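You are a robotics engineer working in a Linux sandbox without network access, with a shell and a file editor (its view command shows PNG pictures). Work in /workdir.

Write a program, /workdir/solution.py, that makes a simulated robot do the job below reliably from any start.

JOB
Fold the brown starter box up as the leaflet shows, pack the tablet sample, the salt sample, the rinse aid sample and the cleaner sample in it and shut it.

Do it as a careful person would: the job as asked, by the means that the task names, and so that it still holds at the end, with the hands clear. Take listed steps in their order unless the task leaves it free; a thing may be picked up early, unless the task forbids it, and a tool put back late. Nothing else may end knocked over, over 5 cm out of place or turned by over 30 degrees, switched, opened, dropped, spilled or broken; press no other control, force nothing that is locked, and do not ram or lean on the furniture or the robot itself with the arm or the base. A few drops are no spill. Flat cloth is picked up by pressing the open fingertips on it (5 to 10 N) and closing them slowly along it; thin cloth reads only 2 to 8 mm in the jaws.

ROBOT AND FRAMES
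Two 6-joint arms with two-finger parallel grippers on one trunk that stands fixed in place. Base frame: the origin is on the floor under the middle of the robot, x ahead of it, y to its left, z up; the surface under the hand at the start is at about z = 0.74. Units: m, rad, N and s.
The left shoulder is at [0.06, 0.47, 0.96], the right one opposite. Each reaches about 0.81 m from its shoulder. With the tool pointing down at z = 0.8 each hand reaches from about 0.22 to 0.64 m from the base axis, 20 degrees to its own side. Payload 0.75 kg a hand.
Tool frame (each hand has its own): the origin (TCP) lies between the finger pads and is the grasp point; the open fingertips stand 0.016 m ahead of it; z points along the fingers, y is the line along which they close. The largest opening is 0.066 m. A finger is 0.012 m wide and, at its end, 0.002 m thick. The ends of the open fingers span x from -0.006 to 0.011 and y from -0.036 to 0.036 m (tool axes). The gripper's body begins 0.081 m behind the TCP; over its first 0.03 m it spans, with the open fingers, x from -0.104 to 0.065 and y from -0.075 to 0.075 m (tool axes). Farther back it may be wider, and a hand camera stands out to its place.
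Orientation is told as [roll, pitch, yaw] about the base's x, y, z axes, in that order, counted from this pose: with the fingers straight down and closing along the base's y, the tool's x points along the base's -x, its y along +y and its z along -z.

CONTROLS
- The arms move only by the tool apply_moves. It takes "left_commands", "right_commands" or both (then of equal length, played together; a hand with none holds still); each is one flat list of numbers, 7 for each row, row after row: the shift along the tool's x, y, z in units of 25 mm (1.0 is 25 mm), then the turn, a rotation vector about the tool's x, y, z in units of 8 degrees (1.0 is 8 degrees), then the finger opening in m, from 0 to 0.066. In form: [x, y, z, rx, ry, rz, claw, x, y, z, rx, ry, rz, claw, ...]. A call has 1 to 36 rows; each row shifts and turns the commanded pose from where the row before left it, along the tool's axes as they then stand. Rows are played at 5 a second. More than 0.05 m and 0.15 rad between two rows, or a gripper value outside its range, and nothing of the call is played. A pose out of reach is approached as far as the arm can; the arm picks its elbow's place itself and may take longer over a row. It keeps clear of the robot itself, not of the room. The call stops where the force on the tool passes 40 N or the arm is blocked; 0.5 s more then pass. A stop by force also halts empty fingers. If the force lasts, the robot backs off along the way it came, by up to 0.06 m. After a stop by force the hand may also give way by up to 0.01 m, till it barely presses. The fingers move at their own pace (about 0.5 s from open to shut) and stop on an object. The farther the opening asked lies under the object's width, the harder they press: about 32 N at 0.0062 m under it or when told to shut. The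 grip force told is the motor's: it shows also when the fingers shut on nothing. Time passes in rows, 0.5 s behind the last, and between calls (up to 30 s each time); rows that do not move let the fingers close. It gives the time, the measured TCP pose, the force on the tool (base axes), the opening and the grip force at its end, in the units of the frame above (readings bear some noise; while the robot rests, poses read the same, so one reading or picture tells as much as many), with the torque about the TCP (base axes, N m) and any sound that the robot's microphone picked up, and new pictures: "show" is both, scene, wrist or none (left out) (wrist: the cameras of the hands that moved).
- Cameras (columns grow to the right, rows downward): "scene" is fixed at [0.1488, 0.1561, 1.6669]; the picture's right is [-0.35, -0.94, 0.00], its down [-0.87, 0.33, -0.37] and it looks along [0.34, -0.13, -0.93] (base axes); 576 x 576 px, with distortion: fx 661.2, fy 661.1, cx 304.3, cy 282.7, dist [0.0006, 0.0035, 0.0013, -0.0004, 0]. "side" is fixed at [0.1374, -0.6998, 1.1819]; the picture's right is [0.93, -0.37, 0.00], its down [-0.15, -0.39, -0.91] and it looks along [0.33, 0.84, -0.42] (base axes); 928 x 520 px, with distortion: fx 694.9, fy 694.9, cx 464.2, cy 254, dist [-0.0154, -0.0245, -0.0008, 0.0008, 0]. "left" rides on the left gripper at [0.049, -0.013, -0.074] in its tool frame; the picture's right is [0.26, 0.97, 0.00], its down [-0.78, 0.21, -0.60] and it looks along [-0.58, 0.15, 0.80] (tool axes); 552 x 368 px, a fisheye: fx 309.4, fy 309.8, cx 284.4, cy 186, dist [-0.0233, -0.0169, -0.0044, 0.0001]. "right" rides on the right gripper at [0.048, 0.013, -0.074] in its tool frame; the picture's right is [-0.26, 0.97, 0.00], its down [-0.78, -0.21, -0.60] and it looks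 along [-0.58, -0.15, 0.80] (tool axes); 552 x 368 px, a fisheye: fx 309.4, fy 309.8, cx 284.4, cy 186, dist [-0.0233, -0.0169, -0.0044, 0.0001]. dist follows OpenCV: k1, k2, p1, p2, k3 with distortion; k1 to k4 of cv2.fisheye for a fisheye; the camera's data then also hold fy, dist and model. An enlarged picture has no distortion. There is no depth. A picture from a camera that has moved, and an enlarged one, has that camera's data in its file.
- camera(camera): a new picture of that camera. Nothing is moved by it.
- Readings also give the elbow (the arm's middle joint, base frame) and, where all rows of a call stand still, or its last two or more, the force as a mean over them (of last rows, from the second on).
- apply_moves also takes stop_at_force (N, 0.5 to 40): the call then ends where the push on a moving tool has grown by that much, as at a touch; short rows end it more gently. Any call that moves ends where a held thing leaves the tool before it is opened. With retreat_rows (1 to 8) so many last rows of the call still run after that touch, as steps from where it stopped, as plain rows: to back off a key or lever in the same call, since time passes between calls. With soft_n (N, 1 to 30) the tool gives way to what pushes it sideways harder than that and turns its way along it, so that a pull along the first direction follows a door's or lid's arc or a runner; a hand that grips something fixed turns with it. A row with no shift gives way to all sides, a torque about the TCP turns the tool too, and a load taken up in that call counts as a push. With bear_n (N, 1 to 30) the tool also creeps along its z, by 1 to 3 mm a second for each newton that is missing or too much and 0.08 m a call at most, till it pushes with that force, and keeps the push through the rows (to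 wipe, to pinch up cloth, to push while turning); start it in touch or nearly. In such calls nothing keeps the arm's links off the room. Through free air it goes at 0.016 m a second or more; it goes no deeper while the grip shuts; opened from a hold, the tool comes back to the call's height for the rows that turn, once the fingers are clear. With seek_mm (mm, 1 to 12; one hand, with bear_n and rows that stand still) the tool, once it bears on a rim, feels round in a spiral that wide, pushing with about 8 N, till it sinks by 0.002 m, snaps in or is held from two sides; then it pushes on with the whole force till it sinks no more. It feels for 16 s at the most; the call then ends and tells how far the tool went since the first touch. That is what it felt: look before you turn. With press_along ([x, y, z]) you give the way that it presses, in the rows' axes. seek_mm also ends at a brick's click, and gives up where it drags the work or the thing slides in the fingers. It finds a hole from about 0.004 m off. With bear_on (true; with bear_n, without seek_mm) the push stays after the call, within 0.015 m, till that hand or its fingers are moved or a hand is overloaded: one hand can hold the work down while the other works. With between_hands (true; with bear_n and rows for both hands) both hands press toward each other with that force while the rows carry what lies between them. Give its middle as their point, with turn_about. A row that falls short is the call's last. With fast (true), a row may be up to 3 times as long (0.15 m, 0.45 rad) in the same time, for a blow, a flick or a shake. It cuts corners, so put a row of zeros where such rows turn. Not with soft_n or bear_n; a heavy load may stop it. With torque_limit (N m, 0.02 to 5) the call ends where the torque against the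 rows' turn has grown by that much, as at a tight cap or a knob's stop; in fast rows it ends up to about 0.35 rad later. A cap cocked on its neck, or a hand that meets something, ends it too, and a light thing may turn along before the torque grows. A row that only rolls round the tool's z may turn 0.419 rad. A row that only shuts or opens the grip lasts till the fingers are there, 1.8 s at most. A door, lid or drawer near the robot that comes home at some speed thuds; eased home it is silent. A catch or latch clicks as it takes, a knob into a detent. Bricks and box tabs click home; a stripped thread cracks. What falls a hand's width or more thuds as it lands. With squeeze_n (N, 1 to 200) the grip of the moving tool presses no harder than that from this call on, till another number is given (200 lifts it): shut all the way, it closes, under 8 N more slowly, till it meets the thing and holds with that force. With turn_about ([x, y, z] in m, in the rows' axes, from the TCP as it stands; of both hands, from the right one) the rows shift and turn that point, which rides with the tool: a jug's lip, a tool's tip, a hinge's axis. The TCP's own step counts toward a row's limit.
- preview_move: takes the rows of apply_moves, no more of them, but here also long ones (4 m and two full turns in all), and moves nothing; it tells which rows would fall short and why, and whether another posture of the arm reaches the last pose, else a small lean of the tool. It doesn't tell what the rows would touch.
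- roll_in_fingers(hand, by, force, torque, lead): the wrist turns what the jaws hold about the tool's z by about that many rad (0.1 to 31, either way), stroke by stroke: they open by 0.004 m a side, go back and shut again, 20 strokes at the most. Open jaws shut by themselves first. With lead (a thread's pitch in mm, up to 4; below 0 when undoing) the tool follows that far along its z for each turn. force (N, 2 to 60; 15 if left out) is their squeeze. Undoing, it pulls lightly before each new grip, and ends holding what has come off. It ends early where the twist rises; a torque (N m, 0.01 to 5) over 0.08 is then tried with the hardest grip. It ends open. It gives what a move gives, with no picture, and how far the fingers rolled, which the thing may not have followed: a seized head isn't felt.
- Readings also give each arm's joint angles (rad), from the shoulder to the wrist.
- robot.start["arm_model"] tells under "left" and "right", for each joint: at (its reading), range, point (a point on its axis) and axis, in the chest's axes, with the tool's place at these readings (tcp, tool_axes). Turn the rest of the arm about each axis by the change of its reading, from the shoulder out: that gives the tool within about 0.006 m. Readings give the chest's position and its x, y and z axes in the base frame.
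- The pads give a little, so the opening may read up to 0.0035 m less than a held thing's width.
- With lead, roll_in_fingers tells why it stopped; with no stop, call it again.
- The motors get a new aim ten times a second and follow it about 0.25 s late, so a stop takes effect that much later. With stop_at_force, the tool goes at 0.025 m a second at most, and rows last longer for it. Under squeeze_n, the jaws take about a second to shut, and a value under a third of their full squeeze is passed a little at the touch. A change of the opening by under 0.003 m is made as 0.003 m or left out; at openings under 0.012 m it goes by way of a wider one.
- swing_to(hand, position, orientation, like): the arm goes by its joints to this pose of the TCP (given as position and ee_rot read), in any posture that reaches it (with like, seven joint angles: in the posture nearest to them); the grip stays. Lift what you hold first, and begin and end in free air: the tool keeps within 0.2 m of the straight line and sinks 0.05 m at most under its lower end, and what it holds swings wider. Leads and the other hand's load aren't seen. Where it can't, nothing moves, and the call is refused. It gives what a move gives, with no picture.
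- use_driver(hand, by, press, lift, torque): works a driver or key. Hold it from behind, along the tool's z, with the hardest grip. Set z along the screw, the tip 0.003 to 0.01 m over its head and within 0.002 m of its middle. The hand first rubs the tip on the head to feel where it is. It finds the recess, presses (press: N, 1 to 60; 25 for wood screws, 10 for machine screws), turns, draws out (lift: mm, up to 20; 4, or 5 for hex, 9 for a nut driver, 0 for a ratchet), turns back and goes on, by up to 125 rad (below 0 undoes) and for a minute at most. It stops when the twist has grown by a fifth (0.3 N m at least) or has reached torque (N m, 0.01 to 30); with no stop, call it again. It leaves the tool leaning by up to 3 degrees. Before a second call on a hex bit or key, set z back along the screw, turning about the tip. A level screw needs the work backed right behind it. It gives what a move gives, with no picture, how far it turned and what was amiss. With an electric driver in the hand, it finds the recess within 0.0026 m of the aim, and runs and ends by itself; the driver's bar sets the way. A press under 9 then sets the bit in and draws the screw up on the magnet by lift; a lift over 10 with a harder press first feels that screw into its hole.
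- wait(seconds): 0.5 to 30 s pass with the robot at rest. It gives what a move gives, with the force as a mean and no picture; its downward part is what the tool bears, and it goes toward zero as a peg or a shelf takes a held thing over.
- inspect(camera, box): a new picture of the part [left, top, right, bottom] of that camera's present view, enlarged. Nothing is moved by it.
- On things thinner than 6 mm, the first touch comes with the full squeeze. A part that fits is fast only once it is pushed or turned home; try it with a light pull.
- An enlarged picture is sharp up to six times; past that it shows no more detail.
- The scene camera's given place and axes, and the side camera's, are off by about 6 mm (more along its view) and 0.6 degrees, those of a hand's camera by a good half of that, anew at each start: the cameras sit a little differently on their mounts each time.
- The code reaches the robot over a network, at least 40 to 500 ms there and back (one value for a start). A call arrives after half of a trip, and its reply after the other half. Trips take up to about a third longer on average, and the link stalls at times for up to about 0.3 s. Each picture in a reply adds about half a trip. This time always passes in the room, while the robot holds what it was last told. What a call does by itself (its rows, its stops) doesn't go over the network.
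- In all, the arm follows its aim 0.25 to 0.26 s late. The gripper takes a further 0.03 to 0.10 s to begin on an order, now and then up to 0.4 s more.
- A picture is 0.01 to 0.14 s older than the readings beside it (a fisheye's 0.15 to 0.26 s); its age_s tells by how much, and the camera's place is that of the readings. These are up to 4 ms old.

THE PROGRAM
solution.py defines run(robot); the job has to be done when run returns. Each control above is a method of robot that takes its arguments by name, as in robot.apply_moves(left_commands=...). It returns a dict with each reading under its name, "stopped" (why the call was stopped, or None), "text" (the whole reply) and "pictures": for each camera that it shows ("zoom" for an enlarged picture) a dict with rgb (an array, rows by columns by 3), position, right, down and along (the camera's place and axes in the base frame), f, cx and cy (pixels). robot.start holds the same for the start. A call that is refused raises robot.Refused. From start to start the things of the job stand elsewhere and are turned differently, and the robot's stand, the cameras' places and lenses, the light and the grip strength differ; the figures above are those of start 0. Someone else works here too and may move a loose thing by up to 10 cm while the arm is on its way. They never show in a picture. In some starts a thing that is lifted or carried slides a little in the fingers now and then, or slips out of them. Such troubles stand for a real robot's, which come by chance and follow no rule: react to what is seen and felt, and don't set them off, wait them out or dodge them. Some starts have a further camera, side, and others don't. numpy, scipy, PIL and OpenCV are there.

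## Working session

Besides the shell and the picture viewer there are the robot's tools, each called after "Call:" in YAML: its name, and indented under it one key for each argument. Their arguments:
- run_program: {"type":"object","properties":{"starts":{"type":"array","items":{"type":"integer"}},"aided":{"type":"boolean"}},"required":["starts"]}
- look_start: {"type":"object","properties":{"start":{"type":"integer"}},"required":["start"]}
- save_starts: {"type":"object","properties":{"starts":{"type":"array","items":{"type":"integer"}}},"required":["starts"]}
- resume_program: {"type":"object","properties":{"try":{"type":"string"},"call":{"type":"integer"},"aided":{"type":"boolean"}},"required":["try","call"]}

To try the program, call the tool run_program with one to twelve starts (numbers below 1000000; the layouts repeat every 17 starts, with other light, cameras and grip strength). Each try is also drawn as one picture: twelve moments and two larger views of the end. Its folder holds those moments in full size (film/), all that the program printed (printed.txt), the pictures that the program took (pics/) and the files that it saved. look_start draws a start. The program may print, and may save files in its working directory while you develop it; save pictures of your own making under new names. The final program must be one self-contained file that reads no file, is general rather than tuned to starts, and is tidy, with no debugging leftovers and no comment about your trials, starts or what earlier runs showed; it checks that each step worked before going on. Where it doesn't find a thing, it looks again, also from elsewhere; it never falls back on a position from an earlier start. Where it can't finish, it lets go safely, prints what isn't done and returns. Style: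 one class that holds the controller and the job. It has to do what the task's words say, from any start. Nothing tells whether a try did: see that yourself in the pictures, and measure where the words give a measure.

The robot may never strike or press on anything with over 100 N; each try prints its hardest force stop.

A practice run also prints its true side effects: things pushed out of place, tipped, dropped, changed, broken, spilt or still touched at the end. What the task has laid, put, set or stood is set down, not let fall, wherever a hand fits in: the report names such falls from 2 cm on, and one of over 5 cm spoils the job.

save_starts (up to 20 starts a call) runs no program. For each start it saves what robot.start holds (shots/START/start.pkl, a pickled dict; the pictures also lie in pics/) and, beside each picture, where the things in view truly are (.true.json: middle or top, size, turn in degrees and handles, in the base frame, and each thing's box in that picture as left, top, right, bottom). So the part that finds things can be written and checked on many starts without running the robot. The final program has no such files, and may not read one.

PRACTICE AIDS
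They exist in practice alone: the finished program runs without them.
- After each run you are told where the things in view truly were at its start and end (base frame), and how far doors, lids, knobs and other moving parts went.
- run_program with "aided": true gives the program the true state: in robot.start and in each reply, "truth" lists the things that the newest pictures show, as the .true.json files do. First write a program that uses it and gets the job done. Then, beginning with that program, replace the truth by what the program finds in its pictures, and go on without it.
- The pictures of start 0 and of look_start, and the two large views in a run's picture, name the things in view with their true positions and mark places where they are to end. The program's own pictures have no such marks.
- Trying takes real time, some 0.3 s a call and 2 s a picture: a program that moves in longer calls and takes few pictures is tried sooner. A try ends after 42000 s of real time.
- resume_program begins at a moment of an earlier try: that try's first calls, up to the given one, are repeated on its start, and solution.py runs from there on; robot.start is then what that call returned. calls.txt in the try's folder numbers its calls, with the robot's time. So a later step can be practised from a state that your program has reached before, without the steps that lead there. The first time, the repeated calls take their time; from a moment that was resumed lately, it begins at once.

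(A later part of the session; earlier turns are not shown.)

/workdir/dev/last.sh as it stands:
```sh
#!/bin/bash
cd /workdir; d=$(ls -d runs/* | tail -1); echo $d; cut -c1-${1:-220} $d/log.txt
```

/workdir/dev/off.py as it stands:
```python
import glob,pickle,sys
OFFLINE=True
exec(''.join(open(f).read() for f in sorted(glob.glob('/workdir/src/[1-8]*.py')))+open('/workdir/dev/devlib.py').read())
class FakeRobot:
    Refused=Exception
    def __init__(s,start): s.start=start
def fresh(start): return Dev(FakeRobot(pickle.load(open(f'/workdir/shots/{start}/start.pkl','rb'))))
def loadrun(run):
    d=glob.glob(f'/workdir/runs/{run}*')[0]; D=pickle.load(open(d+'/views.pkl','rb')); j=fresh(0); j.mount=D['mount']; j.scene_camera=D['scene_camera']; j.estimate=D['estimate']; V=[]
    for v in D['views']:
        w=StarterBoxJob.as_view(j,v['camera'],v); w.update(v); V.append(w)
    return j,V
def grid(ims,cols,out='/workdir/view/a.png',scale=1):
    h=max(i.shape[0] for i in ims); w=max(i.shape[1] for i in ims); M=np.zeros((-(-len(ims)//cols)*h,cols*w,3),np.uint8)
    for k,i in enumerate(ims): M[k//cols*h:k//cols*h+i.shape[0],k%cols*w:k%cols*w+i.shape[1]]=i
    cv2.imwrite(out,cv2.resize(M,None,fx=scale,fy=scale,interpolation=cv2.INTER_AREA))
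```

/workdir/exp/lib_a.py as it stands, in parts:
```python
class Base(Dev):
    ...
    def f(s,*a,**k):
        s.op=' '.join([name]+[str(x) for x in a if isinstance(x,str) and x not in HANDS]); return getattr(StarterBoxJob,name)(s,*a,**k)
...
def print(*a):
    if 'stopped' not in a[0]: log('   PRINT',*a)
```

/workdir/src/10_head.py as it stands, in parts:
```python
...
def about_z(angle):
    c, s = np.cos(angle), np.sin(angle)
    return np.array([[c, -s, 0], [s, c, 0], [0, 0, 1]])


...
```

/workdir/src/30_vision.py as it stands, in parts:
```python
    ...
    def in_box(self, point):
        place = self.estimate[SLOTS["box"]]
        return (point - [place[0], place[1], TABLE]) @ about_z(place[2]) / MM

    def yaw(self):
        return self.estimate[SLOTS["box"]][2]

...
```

```bash
cd /workdir; dev/last.sh 250
```

```text
runs/091_start3
 0 c125 t167 cal |  =>  @395,-25,179 d[-3, -1, 0]
 1 c159 t224 pry | top  => side+7  
 2 c189 t275 pry | top side+40 side-8 front3 back11 => side+14 @391,-26,179 d[-3, -2, 0]
   TEXT call 197 left hand out of reach, : row 9 (row 9: the arm would meet the robot's body; short by 0.012 m and 0.0 rad)
   TEXT call 198 left hand out of reach, : row 1 (row 1: the arm would meet the robot's body; short by 0.009 m and 0.0 rad)
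 3 c223 t332 fold_over side+ | l38[0, 16, 0, 0] held side+14 =>   
   TEXT call 232 left hand out of reach, : row 8 (row 8: the arm would meet the robot's body; short by 0.004 m and 0.0 rad)
   TEXT call 233 left hand out of reach, : row 1 (row 1: the arm would meet the robot's body; short by 0.01 m and 0.017 rad)
   TEXT call 234 left hand out of reach, : row 1 (row 1: the arm would meet the robot's body; short by 0.013 m and 0.017 rad)
 4 c258 t390 fold_over side+ | l34[0, 13, 0, 0] held side+14 =>   
   TEXT call 264 left hand out of reach, : row 8 (row 8: the arm would meet the robot's body; short by 0.003 m and 0.0 rad)
 5 c291 t448 fold_over side+ | l30[0, 12, 0, 0] held side+145 ear+-22 rear+-22 => side+93 ear+-37 rear+-37 @401,-29,177 d[6, -2, -2]
 6 c310 t479 drag |  =>  @360,-27,179 d[5, 1, -1]
 7 c348 t535 tilt_box side- side+ | held side+93 side-36 top side-36 back9 wing-7 => side-16 wing-2  
 8 c386 t594 fold_over side- | held side-143 ear--18 rear--18 => side-88 ear--16 rear--16 @355,-27,180 d[-3, 0, 1]
 9 c418 t648 fold_ear ear- | held ear-130 side-79 rear--16 => side-76 ear-76  
10 c450 t703 fold_ear rear- | held rear-131 side-75 ear-75 => side-74 rear-76  
11 c466 t730 drag |  =>  @399,-30,180 d[4, -2, 0]
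12 c499 t787 fold_ear ear+ | held ear+126 side+81 rear+-37 => side+81 ear+73  
13 c530 t842 fold_ear rear+ | r20 held rear+133 side+64 ear+73 => side+75 rear+78  
14 c561 t892 pry | top top5 => top5  
15 c588 t938 pry | top inner8 top19 front32 => front14 top8 inner1 @400,-34,179 d[1, -5, -1]
16 c618 t988 fold_over front | held inner6 top15 front86 => front48  
   STOP call 635 stopped in row 2 (left hand): the force on the tool passed its limit at 40 
17 c652 t1040 roll_front | BACKOFF => front54 top29 inner5 ear+79 side-77 ear-78  
   TEXT call 678 heard: click, click
18 c695 t1104 roll_front | held inner47 top98 front88 ear+90 ear-90 side+90 side-90 -12:29 -12:27 -12:10 -16:10 -20:11 -24:13 => front89 top81 inner98 side+90 ear+90 side-90 ear-90  
19 c714 t1137 drag |  =>  @406,62,-180 d[6, -8, 0]
20 c753 t1196 tilt_box wing+ side- | held wing+40 side-91 top wing+40 => wing+17  
21 c791 t1254 fold_over wing+ | held wing+148 => wing+90  
22 c809 t1284 drag |  =>  @368,69,180 d[3, -1, 0]
23 c845 t1340 tilt_box wing- side+ | held side+90 wing-40 top wing-40 => wing-17 @364,69,180 d[-4, 0, 0]
24 c880 t1396 fold_over wing- | held wing-170 => wing-103 @367,66,179 d[3, -3, -1]
25 c897 t1423 drag |  =>  @391,52,179 d[6, -3, -1]
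   STOP call 916 stopped in row 19 (left hand): the force on the tool passed its limit at 40
   STOP call 917 stopped in row 1 (left hand): the force on the tool passed its limit at 40 
   STOP call 923 stopped (left hand): the force on the tool passed its limit at 41 N (the re
   STOP call 926 stopped (left hand): the force on the tool passed its limit at 48 N (the re
   views.append(self.glance(hand, (np.mean(centres, 0) + self.on_box(0, 0, 0) * 0.4) / 1.4))
                 ~~~~~~~~~~~^^^^^^^^^^^^^^^^^^^^^^^^^^^^^^^^^^^^^^^^^^^^^^^^^^^^^^^^^^^^^^^^
  File "solution.py", line 1408, in glance
    self.swing(hand, q)
    ~~~~~~~~~~^^^^^^^^^
  File "solution.py", line 336, in swing
    raise Setback(self.reply["stopped"].split(";")[0])
<run_path>.Setback: stopped (left hand): the force on the tool passed its limit at 48 N (the readings are from after the stop)
```

```bash
cd /workdir; d=runs/091_start3; sed -n '/^ *90[0-9]/,/^ *92[7]/p' $d/calls.txt | cut -c1-170 | head -40; ls $d/film
```

```text
900 1429.0 s apply_moves
901 1430.4 s apply_moves
902 1432.6 s swing_to
903 1434.2 s apply_moves
904 1434.9 s apply_moves
905 1436.4 s apply_moves
906 1437.4 s apply_moves
907 1439.4 s apply_moves
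908 1441.1 s apply_moves
909 1442.9 s apply_moves
910 1444.7 s apply_moves
911 1446.7 s apply_moves
912 1449.9 s apply_moves
913 1449.9 s inspect
914 1452.6 s wait
915 1452.6 s inspect
916 1456.9 s apply_moves
917 1457.8 s apply_moves
918 1458.8 s apply_moves
919 1461.8 s apply_moves
920 1463.2 s swing_to
921 1464.6 s apply_moves
922 1466.8 s apply_moves
923 1469.2 s swing_to
924 1469.2 s inspect
925 1471.0 s apply_moves
926 1472.5 s swing_to
00_80s.png
01_114s.png
02_164s.png
03_184s.png
04_261s.png
05_369s.png
06_513s.png
07_706s.png
08_967s.png
09_1130s.png
10_1321s.png
11_1473s.png
```

View /workdir/runs/091_start3/film.png

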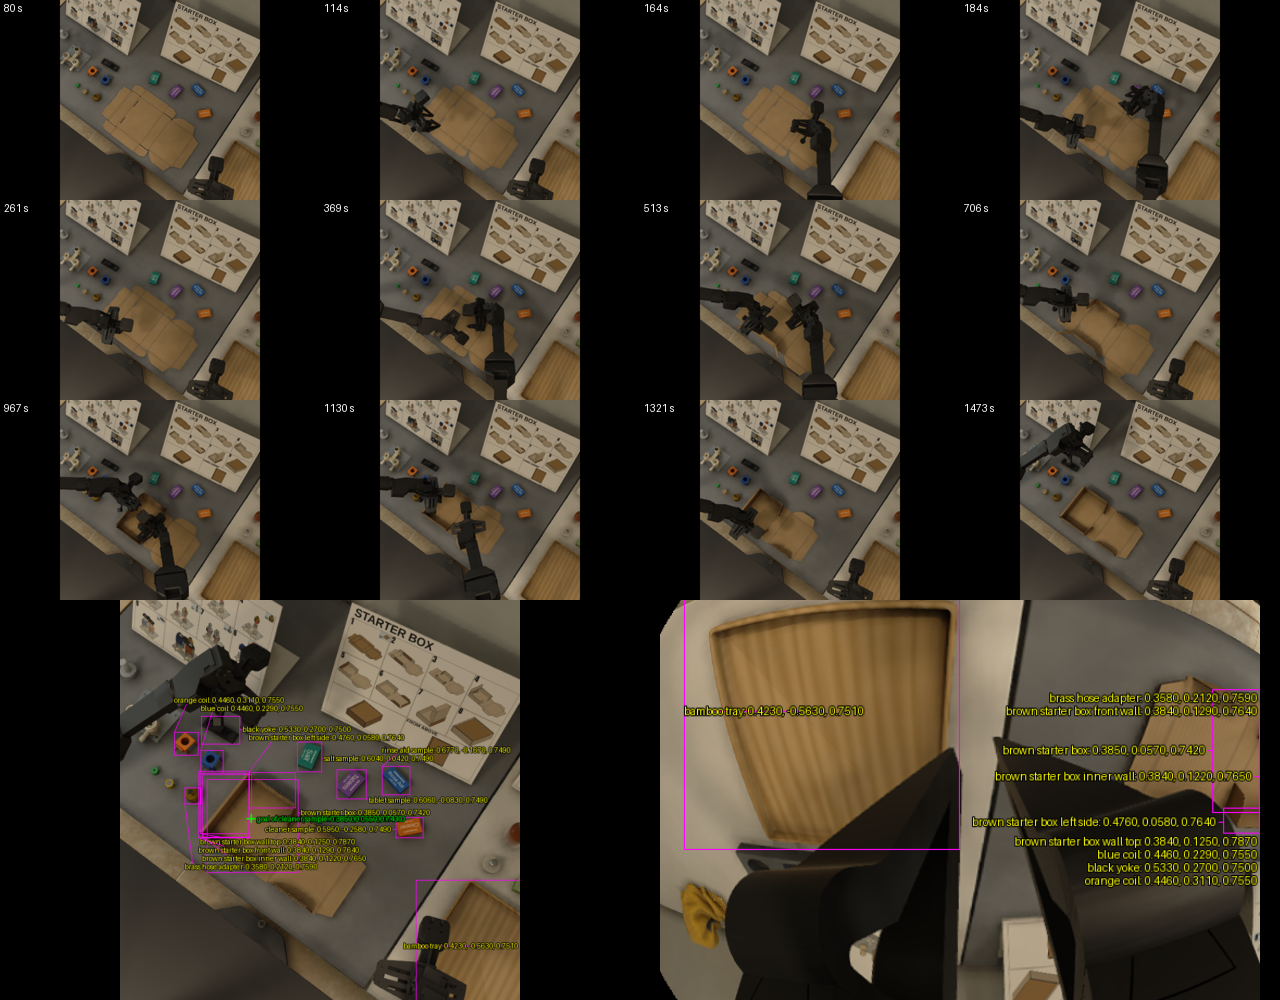

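```bash
cd /workdir; cat src/35_things.py src/50_pack.py
```

```text
    # ------------------------------------------------------------------ the samples and whatever else stands about

    @staticmethod
    def tints(view):
        """The log of red and of blue over green, counted from the grey of the room, and the brightness."""
        colour = cv2.GaussianBlur(np.asarray(view["rgb"], np.float32), (0, 0), 0.8) + 4
        tint, bright = np.log(colour[..., ::2] / colour[..., 1:2]), colour.mean(-1)
        grey = (bright > 45) & (bright < 220) & (np.linalg.norm(tint - [0.02, -0.08], axis=-1) < 0.16)
        return (tint - np.median(np.vstack([tint[grey], [(0.02, -0.08)] * 500]), 0)).astype(np.float32), bright

    def on_level(self, view, pixel, height):
        """The point at a height above the table that a pixel shows."""
        eye, axes = self.camera_pose(view)
        ray = np.array([0.0, 0.0, 1.0])
        for _ in range(25):
            ray = unit(ray + np.r_[(pixel - self.lens(view, ray)) / view["f"] * 0.8, 0] * ray[2])
        ray = axes @ ray
        return eye + ray * (TABLE + height - eye[2]) / min(ray[2], -0.05)

    def floor_at(self, point):
        x, y, _ = self.in_box(np.r_[point[:2], TABLE])
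        return CARD * MM * (abs(x) < 91 and -71 < y < 250)

    def block(self, place, size):
        """The corners of a sample at a place (x, y, yaw)."""
        return np.r_[place[:2], TABLE + self.floor_at(place)] + (CORNERS * size * MM) @ about_z(place[2]).T

    def fit_block(self, view, votes, middle, size):
        """The place at which a block's outline takes in the most votes, and how well it then covers them."""
        def outline(place):
            mask = np.zeros(votes.shape, np.uint8)
            pixels = np.clip(self.project(view, self.block(place, size)), -2000, 2000)
            return cv2.fillConvexPoly(mask, cv2.convexHull(np.round(pixels * 16).astype(np.int32)), 1, shift=4)

        def loss(place):
            return -cv2.mean(votes, outline(place))[0]

        place = min((np.r_[middle[:2], yaw] for yaw in np.arange(0, 180, 15) * DEG), key=loss)
        for step in (4, 1.5):
            simplex = place + np.vstack([np.zeros(3), np.diag([MM, MM, 2 * DEG]) * step])
            place = minimize(loss, place, method="Nelder-Mead", options=dict(initial_simplex=simplex, maxfev=60)).x
        inside = outline(place) > 0
        around = cv2.distanceTransform((~inside).astype(np.uint8), cv2.DIST_L2, 3) < 0.35 * np.sqrt(inside.sum())
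        return place, (votes[inside] > 0).sum() / max(1, (inside | around & (votes > 0)).sum())

    def blobs_of(self, view, colour):
        """Patches of a tint, at several depths of it: the middle, the area, how pale it is and each pixel's vote for it."""
        tint, bright = self.tints(view)
        along = tint @ unit(colour) / np.linalg.norm(colour)
        across = np.abs(tint @ (unit(colour)[::-1] * [1, -1])) / np.linalg.norm(colour)
        hidden = self.hidden_by_arms(view) > 0
        for depth in (0.4, 0.52, 0.7):
            blobs = ((along > depth) & (across < 0.3 * along + 0.05) & (bright > 18) & ~hidden).astype(np.uint8)
            blobs = cv2.morphologyEx(blobs, cv2.MORPH_CLOSE, np.ones((3, 3), np.uint8))
            blobs = cv2.morphologyEx(blobs, cv2.MORPH_OPEN, np.ones((3, 3), np.uint8))
            _, labels, stats, middles = cv2.connectedComponentsWithStats(blobs)
            for label in np.flatnonzero(stats[1:, cv2.CC_STAT_AREA] > 60) + 1:
                hull = cv2.convexHull(cv2.findNonZero((labels == label).astype(np.uint8)))
                filled = cv2.fillConvexPoly(np.zeros_like(blobs), hull, 1) > 0
                lettering = filled & (bright > np.median(bright[labels == label]))
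                votes = np.where(hidden, 0, np.where((blobs > 0) | lettering, 1, np.where(filled, -0.3, -1)))
                pale = max(0, 0.8 - np.percentile(along[labels == label], 70))
                yield middles[label], filled.sum(), pale, votes.astype(np.float32)

    def spot_sample(self, view, name, near=None, within=0.03):
        """The best match in a view for a sample that lies flat or on its side: (quality, place, size)."""
        (length, width, height), colour, _ = SAMPLES[name]
        best = (0.0, None, None)
        for pixel, area, pale, votes in self.blobs_of(view, colour):
            middle = self.on_level(view, pixel, 0.012)
            outline = self.project(view, self.block(middle, (length, width, height))).astype(np.float32)
            if (0.3 < area / (cv2.contourArea(cv2.convexHull(outline)) + 1) < 2.2 and 0.2 < middle[0] < 0.85
                    and abs(middle[1]) < 0.5 and (near is None or np.linalg.norm(middle[:2] - near[:2]) < within)):
                for size, doubt in (((length, width, height), pale), ((length, height, width), pale + 0.08)):
                    if best[0] < 0.93 - doubt:
                        place, quality = self.fit_block(view, votes, middle, size)
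                        best = max(best, (quality - doubt, place, size), key=lambda match: match[0])
        return best

    def map_clutter(self, view):
        """Points on all coloured or black things on the table, but for the box and the samples."""
        tint, bright = self.tints(view)
        area = dict(height=0.012, cell=0.004, x_range=(0.27, 0.76), y_range=(-0.46, 0.46))
        colour, inside, x, y = self.table_map(view, np.linalg.norm(tint, axis=-1), **area)
        bright = self.table_map(view, bright, **area)[0]
        known = self.hidden_by_arms(view).astype(np.uint8)
        shapes = [shift + np.c_[PANELS[name][3], np.zeros(len(PANELS[name][3]))] * MM @ axes.T
                  for name, (shift, axes) in self.panel_frames().items()]
        for shape in shapes + [self.block(place, size) for place, size in self.samples.values()]:
            cv2.fillConvexPoly(known, cv2.convexHull(self.project(view, shape).round().astype(np.int32)), 1)
        inside &= self.table_map(view, cv2.dilate(known, np.ones((9, 9), np.uint8)), **area)[0] == 0
        things = inside & ((colour > 0.2) | (bright < 0.4 * np.median(bright[inside & (np.abs(y) < 0.25)])))
        things = cv2.morphologyEx(things.astype(np.uint8), cv2.MORPH_OPEN, np.ones((3, 3), np.uint8))
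        rim = (things > cv2.erode(things, np.ones((3, 3), np.uint8))) & (x > 0.305)
        self.clutter = np.vstack([np.c_[x[rim], y[rim], np.full(rim.sum(), TABLE + z)] for z in (0.015, 0.04)])

    # ------------------------------------------------------------------ packing

    def obstacles(self, skip=()):
        """Points on the card, on the samples and on all else that stands about, but for the named."""
        points = [self.card_points(skip), self.clutter]
        for name, (place, size) in self.samples.items():
            if name not in skip:
                corners = self.block(place, size)[1::2]
                points += [np.linspace(a, b, 8) for a in corners for b in corners]
        return np.vstack(points)

    def find_sample(self, name):
        """Look for a sample from above, and failing that with the hands' cameras; tells whether it was found."""
        def views():
            if name in self.samples:
                yield self.look("scene", np.r_[self.samples[name][0][:2], TABLE], 0.34)
            yield self.look("scene")
            for y in (0.15, -0.15, 0.0, 0.3, -0.3):
                for x in (0.6, 0.42):
                    yield self.glance("left" if y >= 0 else "right", np.array([x, y, TABLE]))

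        for view in views():
            quality, place, size = self.spot_sample(view, name)
            if quality > 0.72:
                self.samples[name] = place, size
                return True
        self.samples.pop(name, None)
        return False

    def glance(self, hand, point, distance=0.29, veer=0):
        """A view of a point from a hand's camera, above all that stands up."""
        top = self.card_points()[:, 2].max(initial=TABLE + 0.05) + 0.045
        for tilt in range(20, 61, 5):
            tool = attitude(self.bearing(hand, point) + veer, tilt)
            sight = tool @ [-np.sin(17 * DEG), 0, np.cos(17 * DEG)]
            tip = point - sight * distance + tool @ (FINGERTIP - self.mount[hand][0])
            q = self.posture(hand, tip - sight * max(0, top - tip[2]) / -sight[2], tool)
            if self.in_range(q) and q[2] > 0.65:
                break
        self.set_width(hand, OPEN)
        self.swing(hand, q)
        self.reply = self.robot.wait(seconds=0.5)
        view = self.look(hand)
        self.park(hand)
        return view

    def is_packed(self, name):
        """Whether a sample was last seen on the box's floor, clear of where the wings and the flap come down."""
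        if name not in self.samples:
            return False
        corners = np.array([self.in_box(corner) for corner in self.block(*self.samples[name])])
        return bool(np.all(np.abs(corners[:, :2] - [0, 1]) < [79, 58]))

    def carrying_stops(self, name, hand):
        """Ways to take a sample by its long sides and lay it in its berth; the hand leans along it to reach farther."""
        (place, size), (x, y, bearing) = self.samples[name], SAMPLES[name][2]
        start, end = np.r_[place[:2], TABLE + self.floor_at(place)], self.on_box(x, y, CARD)
        grip, options = size[1] * MM, []
        gap = min(grip + 0.024, OPEN) if self.floor_at(place) == 0 else grip + 0.012
        for heading in np.arange(-2, 3) * 180 + place[2] / DEG:
            for last in np.arange(-3, 4) * 180 + self.yaw() / DEG + bearing:
                if abs(heading - self.bearing(hand, start)) > 135 or abs(last - self.bearing(hand, end)) > 135:
                    continue
                for tilt in range(-10, 36, 5):
                    for lean in (-10, -5, 0, 5, 10):
                        for ease in {0, lean}:
                            rise = UP * (0.004 + abs(np.sin(lean * DEG)) * grip / 2)
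                            first, final = attitude(heading, tilt) @ about_x(lean * DEG), attitude(last, tilt) @ about_x(ease * DEG)
                            options.append((abs(tilt - 5) / 5 + abs(lean) / 2 + abs(ease) / 4 + abs(last - heading) / 60, 0,
                                            [(start + rise, first, gap, FREE), (end + rise, final, grip + 0.01, FREE)]))
        return self.rate(hand, options, self.obstacles([name]))

    def pull_sample(self, name, hand):
        """Draw a sample nearer with two fingertips on its top, turning it to point toward the shoulder."""
        place, size = self.samples[name]
        top = np.r_[place[:2], TABLE + (size[2] + 2) * MM]
        bearing, others = self.bearing(hand, top), cKDTree(np.vstack([self.obstacles([name]), self.footprint()])[:, :2])
        swing = np.clip(wrap(2 * (bearing * DEG - place[2])) / 2 / DEG, -50, 50)
        options = []
        for veer in range(-45, 46, 15):
            way = about_z((bearing + veer) * DEG)[:, 0]
            for length in (0.015, 0.03, 0.045, 0.06, 0.075):
                lack = max(0, 0.048 - others.query(np.linspace(top - way * 0.01, top - way * length, 5)[:, :2])[0].min())
                far = max(0, np.linalg.norm((top - way * length - SHOULDER[hand])[:2]) - 0.61)
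                for tilt in (25, 35, 45):
                    across = abs(np.sin((bearing - swing / 2) * DEG - place[2]))
                    width = min((size[1] - 12) / max(np.sqrt(1 - across ** 2), 0.1), (size[0] - 14) / max(across, 0.1)) * MM
                    options.append((lack * 3000 + far * 300 + tilt / 10, 0,
                                    [(top - way * length * share, attitude(bearing + swing * (share - 0.5), tilt), width, FREE)
                                     for share in (0, 1)]))
        _, ((point, tool, width, _), (goal, turned, _, _)), _ = self.choose(hand, options, self.obstacles([name]))
        self.come_down(hand, (point + UP * 0.01, tool, width, FREE))
        self.settle(hand, 1.5 * MM)
        self.play({hand: self.line_track(hand, [(point + UP * 0.002, tool, width, FREE), (point, tool, width, -UP * 3),
                                                (goal, turned, width, -UP * 3)], 0.003)})
        self.withdraw(hand)

    def footprint(self):
        return np.vstack([shift + self.grids[name] @ axes.T for name, (shift, axes) in self.panel_frames().items()])

    def holds(self, hand, size):
        return -5 * MM < self.reply[hand + "_width"] - size[1] * MM < 6 * MM

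    def pack(self, name):
        """Lay a sample in its berth, or bring it within better reach."""
        plans = {hand: self.carrying_stops(name, hand) for hand in HANDS}
        hand = min(HANDS, key=lambda hand: plans[hand][0])
        if plans[hand][0] > 22:
            place = np.r_[self.samples[name][0][:2], TABLE]
            return self.pull_sample(name, min(HANDS, key=lambda hand: np.linalg.norm(place - SHOULDER[hand])))
        (point, tool, gap, _), (end, final, loose, _) = plans[hand][2]
        place, size = self.samples[name]
        self.come_down(hand, (point + UP * 0.012 - tool[:, 2] * 0.035, tool, gap, FREE))
        self.settle(hand, 1.5 * MM)
        self.reply = self.robot.wait(seconds=0.5)
        quality, seen, _ = self.spot_sample(self.look(hand), name, place)
        self.note_seen(name, quality, seen)
        if quality < 0.6 or np.linalg.norm(seen[:2] - place[:2]) > 0.015 or abs(wrap(2 * (seen[2] - place[2]))) > 24 * DEG:
            raise Setback(f"the {name} sample is no longer where it was")
        point = point + np.r_[seen[:2] - place[:2], 0]
        self.play({hand: self.line_track(hand, [(point + UP * 0.02, tool, gap, FREE), (point, tool, gap, FREE)], 0.006)})
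        self.settle(hand, 1.5 * MM, 2)
        self.set_width(hand, 0.0, squeeze_n=7)
        self.reply = self.robot.wait(seconds=0.5)
        if not self.holds(hand, size):
            raise Setback(f"the {name} sample was missed")
        inside = np.clip(self.in_box(point)[:2], (-140, -120), (140, 290))
        outside = self.on_box(*inside, 0) * [1, 1, 0] + UP * point[2]
        way = [(point + UP * 0.026, tool), (outside + UP * 0.026, tool), (outside + UP * 0.054, tool), (end + UP * 0.051, final)]
        self.play({hand: self.line_track(hand, [(spot, axes, 0.0, FREE) for spot, axes in way], 0.012)}, True)
        self.glide(hand, end + UP * 0.025, step=0.008, carrying=True)
        self.settle(hand, 2 * MM, 2)
        self.play({hand: self.line_track(hand, [(end + UP * 0.003, final, 0.0, FREE), (end, final, 0.0, -UP * 1.5)], 0.004)})
        self.set_width(hand, loose)
        self.samples[name] = np.r_[end[:2], np.arctan2(final[1, 1], final[0, 1]) + np.pi / 2], size
        self.withdraw(hand, -final[:, 2] * 0.02)

    def note_seen(self, name, quality, seen):
        pass
```

```bash
cd /workdir; cat > dev/ck.py <<'EOF'
exec(open('/workdir/dev/off.py').read())
def log(*a): builtins.print(*a)
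class Halt(Exception): pass
class Off(Dev):
    def note_choice(s,hand,cost,finger,stops,poses,lacks):
        if getattr(s,'quiet',0): return
        print('  choice',hand,'cost %.0f'%cost,'lacks',lacks.round(0),'at',s.in_box(stops[0][0]).round(0),'z',(stops[0][1][:,2]@about_z(s.yaw())).round(2))
        for q,w in poses[::2]: print('      q',np.degrees(q).round(0))
    def play(s,*a,**k): raise Halt()
    def swing(s,*a,**k): raise Halt()
def ck(run,n,cls=Off):
    d=glob.glob(f'/workdir/runs/{run}*')[0]
    return cls(FakeRobot({}),open(f'{d}/ck_{n}.pkl','rb').read())
def plan(f,*a):
    try: f(*a)
    except Halt: pass
EOF
python3 - <<'EOF'
exec(open('/workdir/dev/ck.py').read())
j=ck('091',25); plan(j.tilt_box,'flap',0,'side-',40); plan(j.tilt_box,'flap',0,'side+',40)
j=ck('091',2); plan(j.raise_side,'side+',.39)
j=ck('091',0); plan(j.pry_side,'side+')
EOF
grep -A12 "call 916\|^916" runs/091_start3/printed.txt | head; ls runs/091_start3 | grep -v ck_; ls runs/091_start3/pics | tail -5
```

```text
  choice left cost 175 lacks [0. 0. 0. 0.] at [-91.  15.  24.] z [-0.01  0.59 -0.81]
      q [-36.  51.  73. -45.  43. -95.]
      q [ -43.   54.   43.  -12.   72. -129.]
      q [ -51.   64.   11.    3.  107. -139.]
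  choice right cost 5 lacks [0. 0. 0. 0.] at [ -0. 258.   4.] z [-0.13 -0.11 -0.98]
      q [ 39.  29. 112.  -0.  28.   0.]
  choice left cost 3 lacks [0. 0. 0. 0.] at [91. 15. 24.] z [ 0.01  0.64 -0.77]
      q [-50.  33. 112. -85.  26. 117.]
      q [-57.  28.  92. -17.  45.  43.]
      q [-64.  46.  42.  -1.  92.  26.]
  choice right cost 5 lacks [0. 0. 0. 0.] at [ -0. 258.   4.] z [-0.13 -0.11 -0.98]
      q [ 39.  29. 112.  -0.  28.   0.]
  choice left cost 38 lacks [ 0. 16.  0.  0.] at [146. -35.   2.] z [-0.17 -0.07 -0.98]
      q [-71.  46.  79.  13.  56.  12.]
      q [-67.  45.  73.  12.  62.  18.]
      q [-63.  50.  66.  12.  63.  23.]
  choice right cost 8 lacks [0. 0. 0. 0.] at [-25.  20.   7.] z [ 0.25 -0.66 -0.71]
      q [  35.   51.   80.   59.   53. -115.]
  choice left cost 13 lacks [0. 0. 0. 0.] at [-136.  -45.    3.] z [ 0.13  0.64 -0.75]
      q [ -33.   65.   49.  -46.   59. -103.]
      q [ -34.   55.   55.  -44.   61. -107.]
      q [ -36.   42.   66.  -43.   61. -110.]
  choice right cost 4 lacks [0. 0. 0. 0.] at [-136.   45.    3.] z [ 0.21 -0.64 -0.74]
      q [ 28.  61.  59.  49.  62. 100.]
      q [ 28.  51.  64.  47.  65. 104.]
      q [ 30.  38.  74.  46.  65. 108.]
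  choice right cost 4 lacks [0. 0. 0. 0.] at [-136.   45.    3.] z [ 0.21 -0.64 -0.74]
      q [ 28.  61.  59.  49.  62. 100.]
      q [ 28.  51.  64.  47.  65. 104.]
      q [ 30.  38.  74.  46.  65. 108.]
  choice left cost 4 lacks [0. 0. 0. 0.] at [97. -5.  5.] z [-0.16  0.3  -0.94]
      q [-64.  42.  89.  -0.  29.  -0.]
calls.txt
film
film.png
log.txt
pics
printed.txt
solution.py
views.pkl
977_zoom.png
979_zoom.json
979_zoom.png
989_zoom.json
989_zoom.png
```

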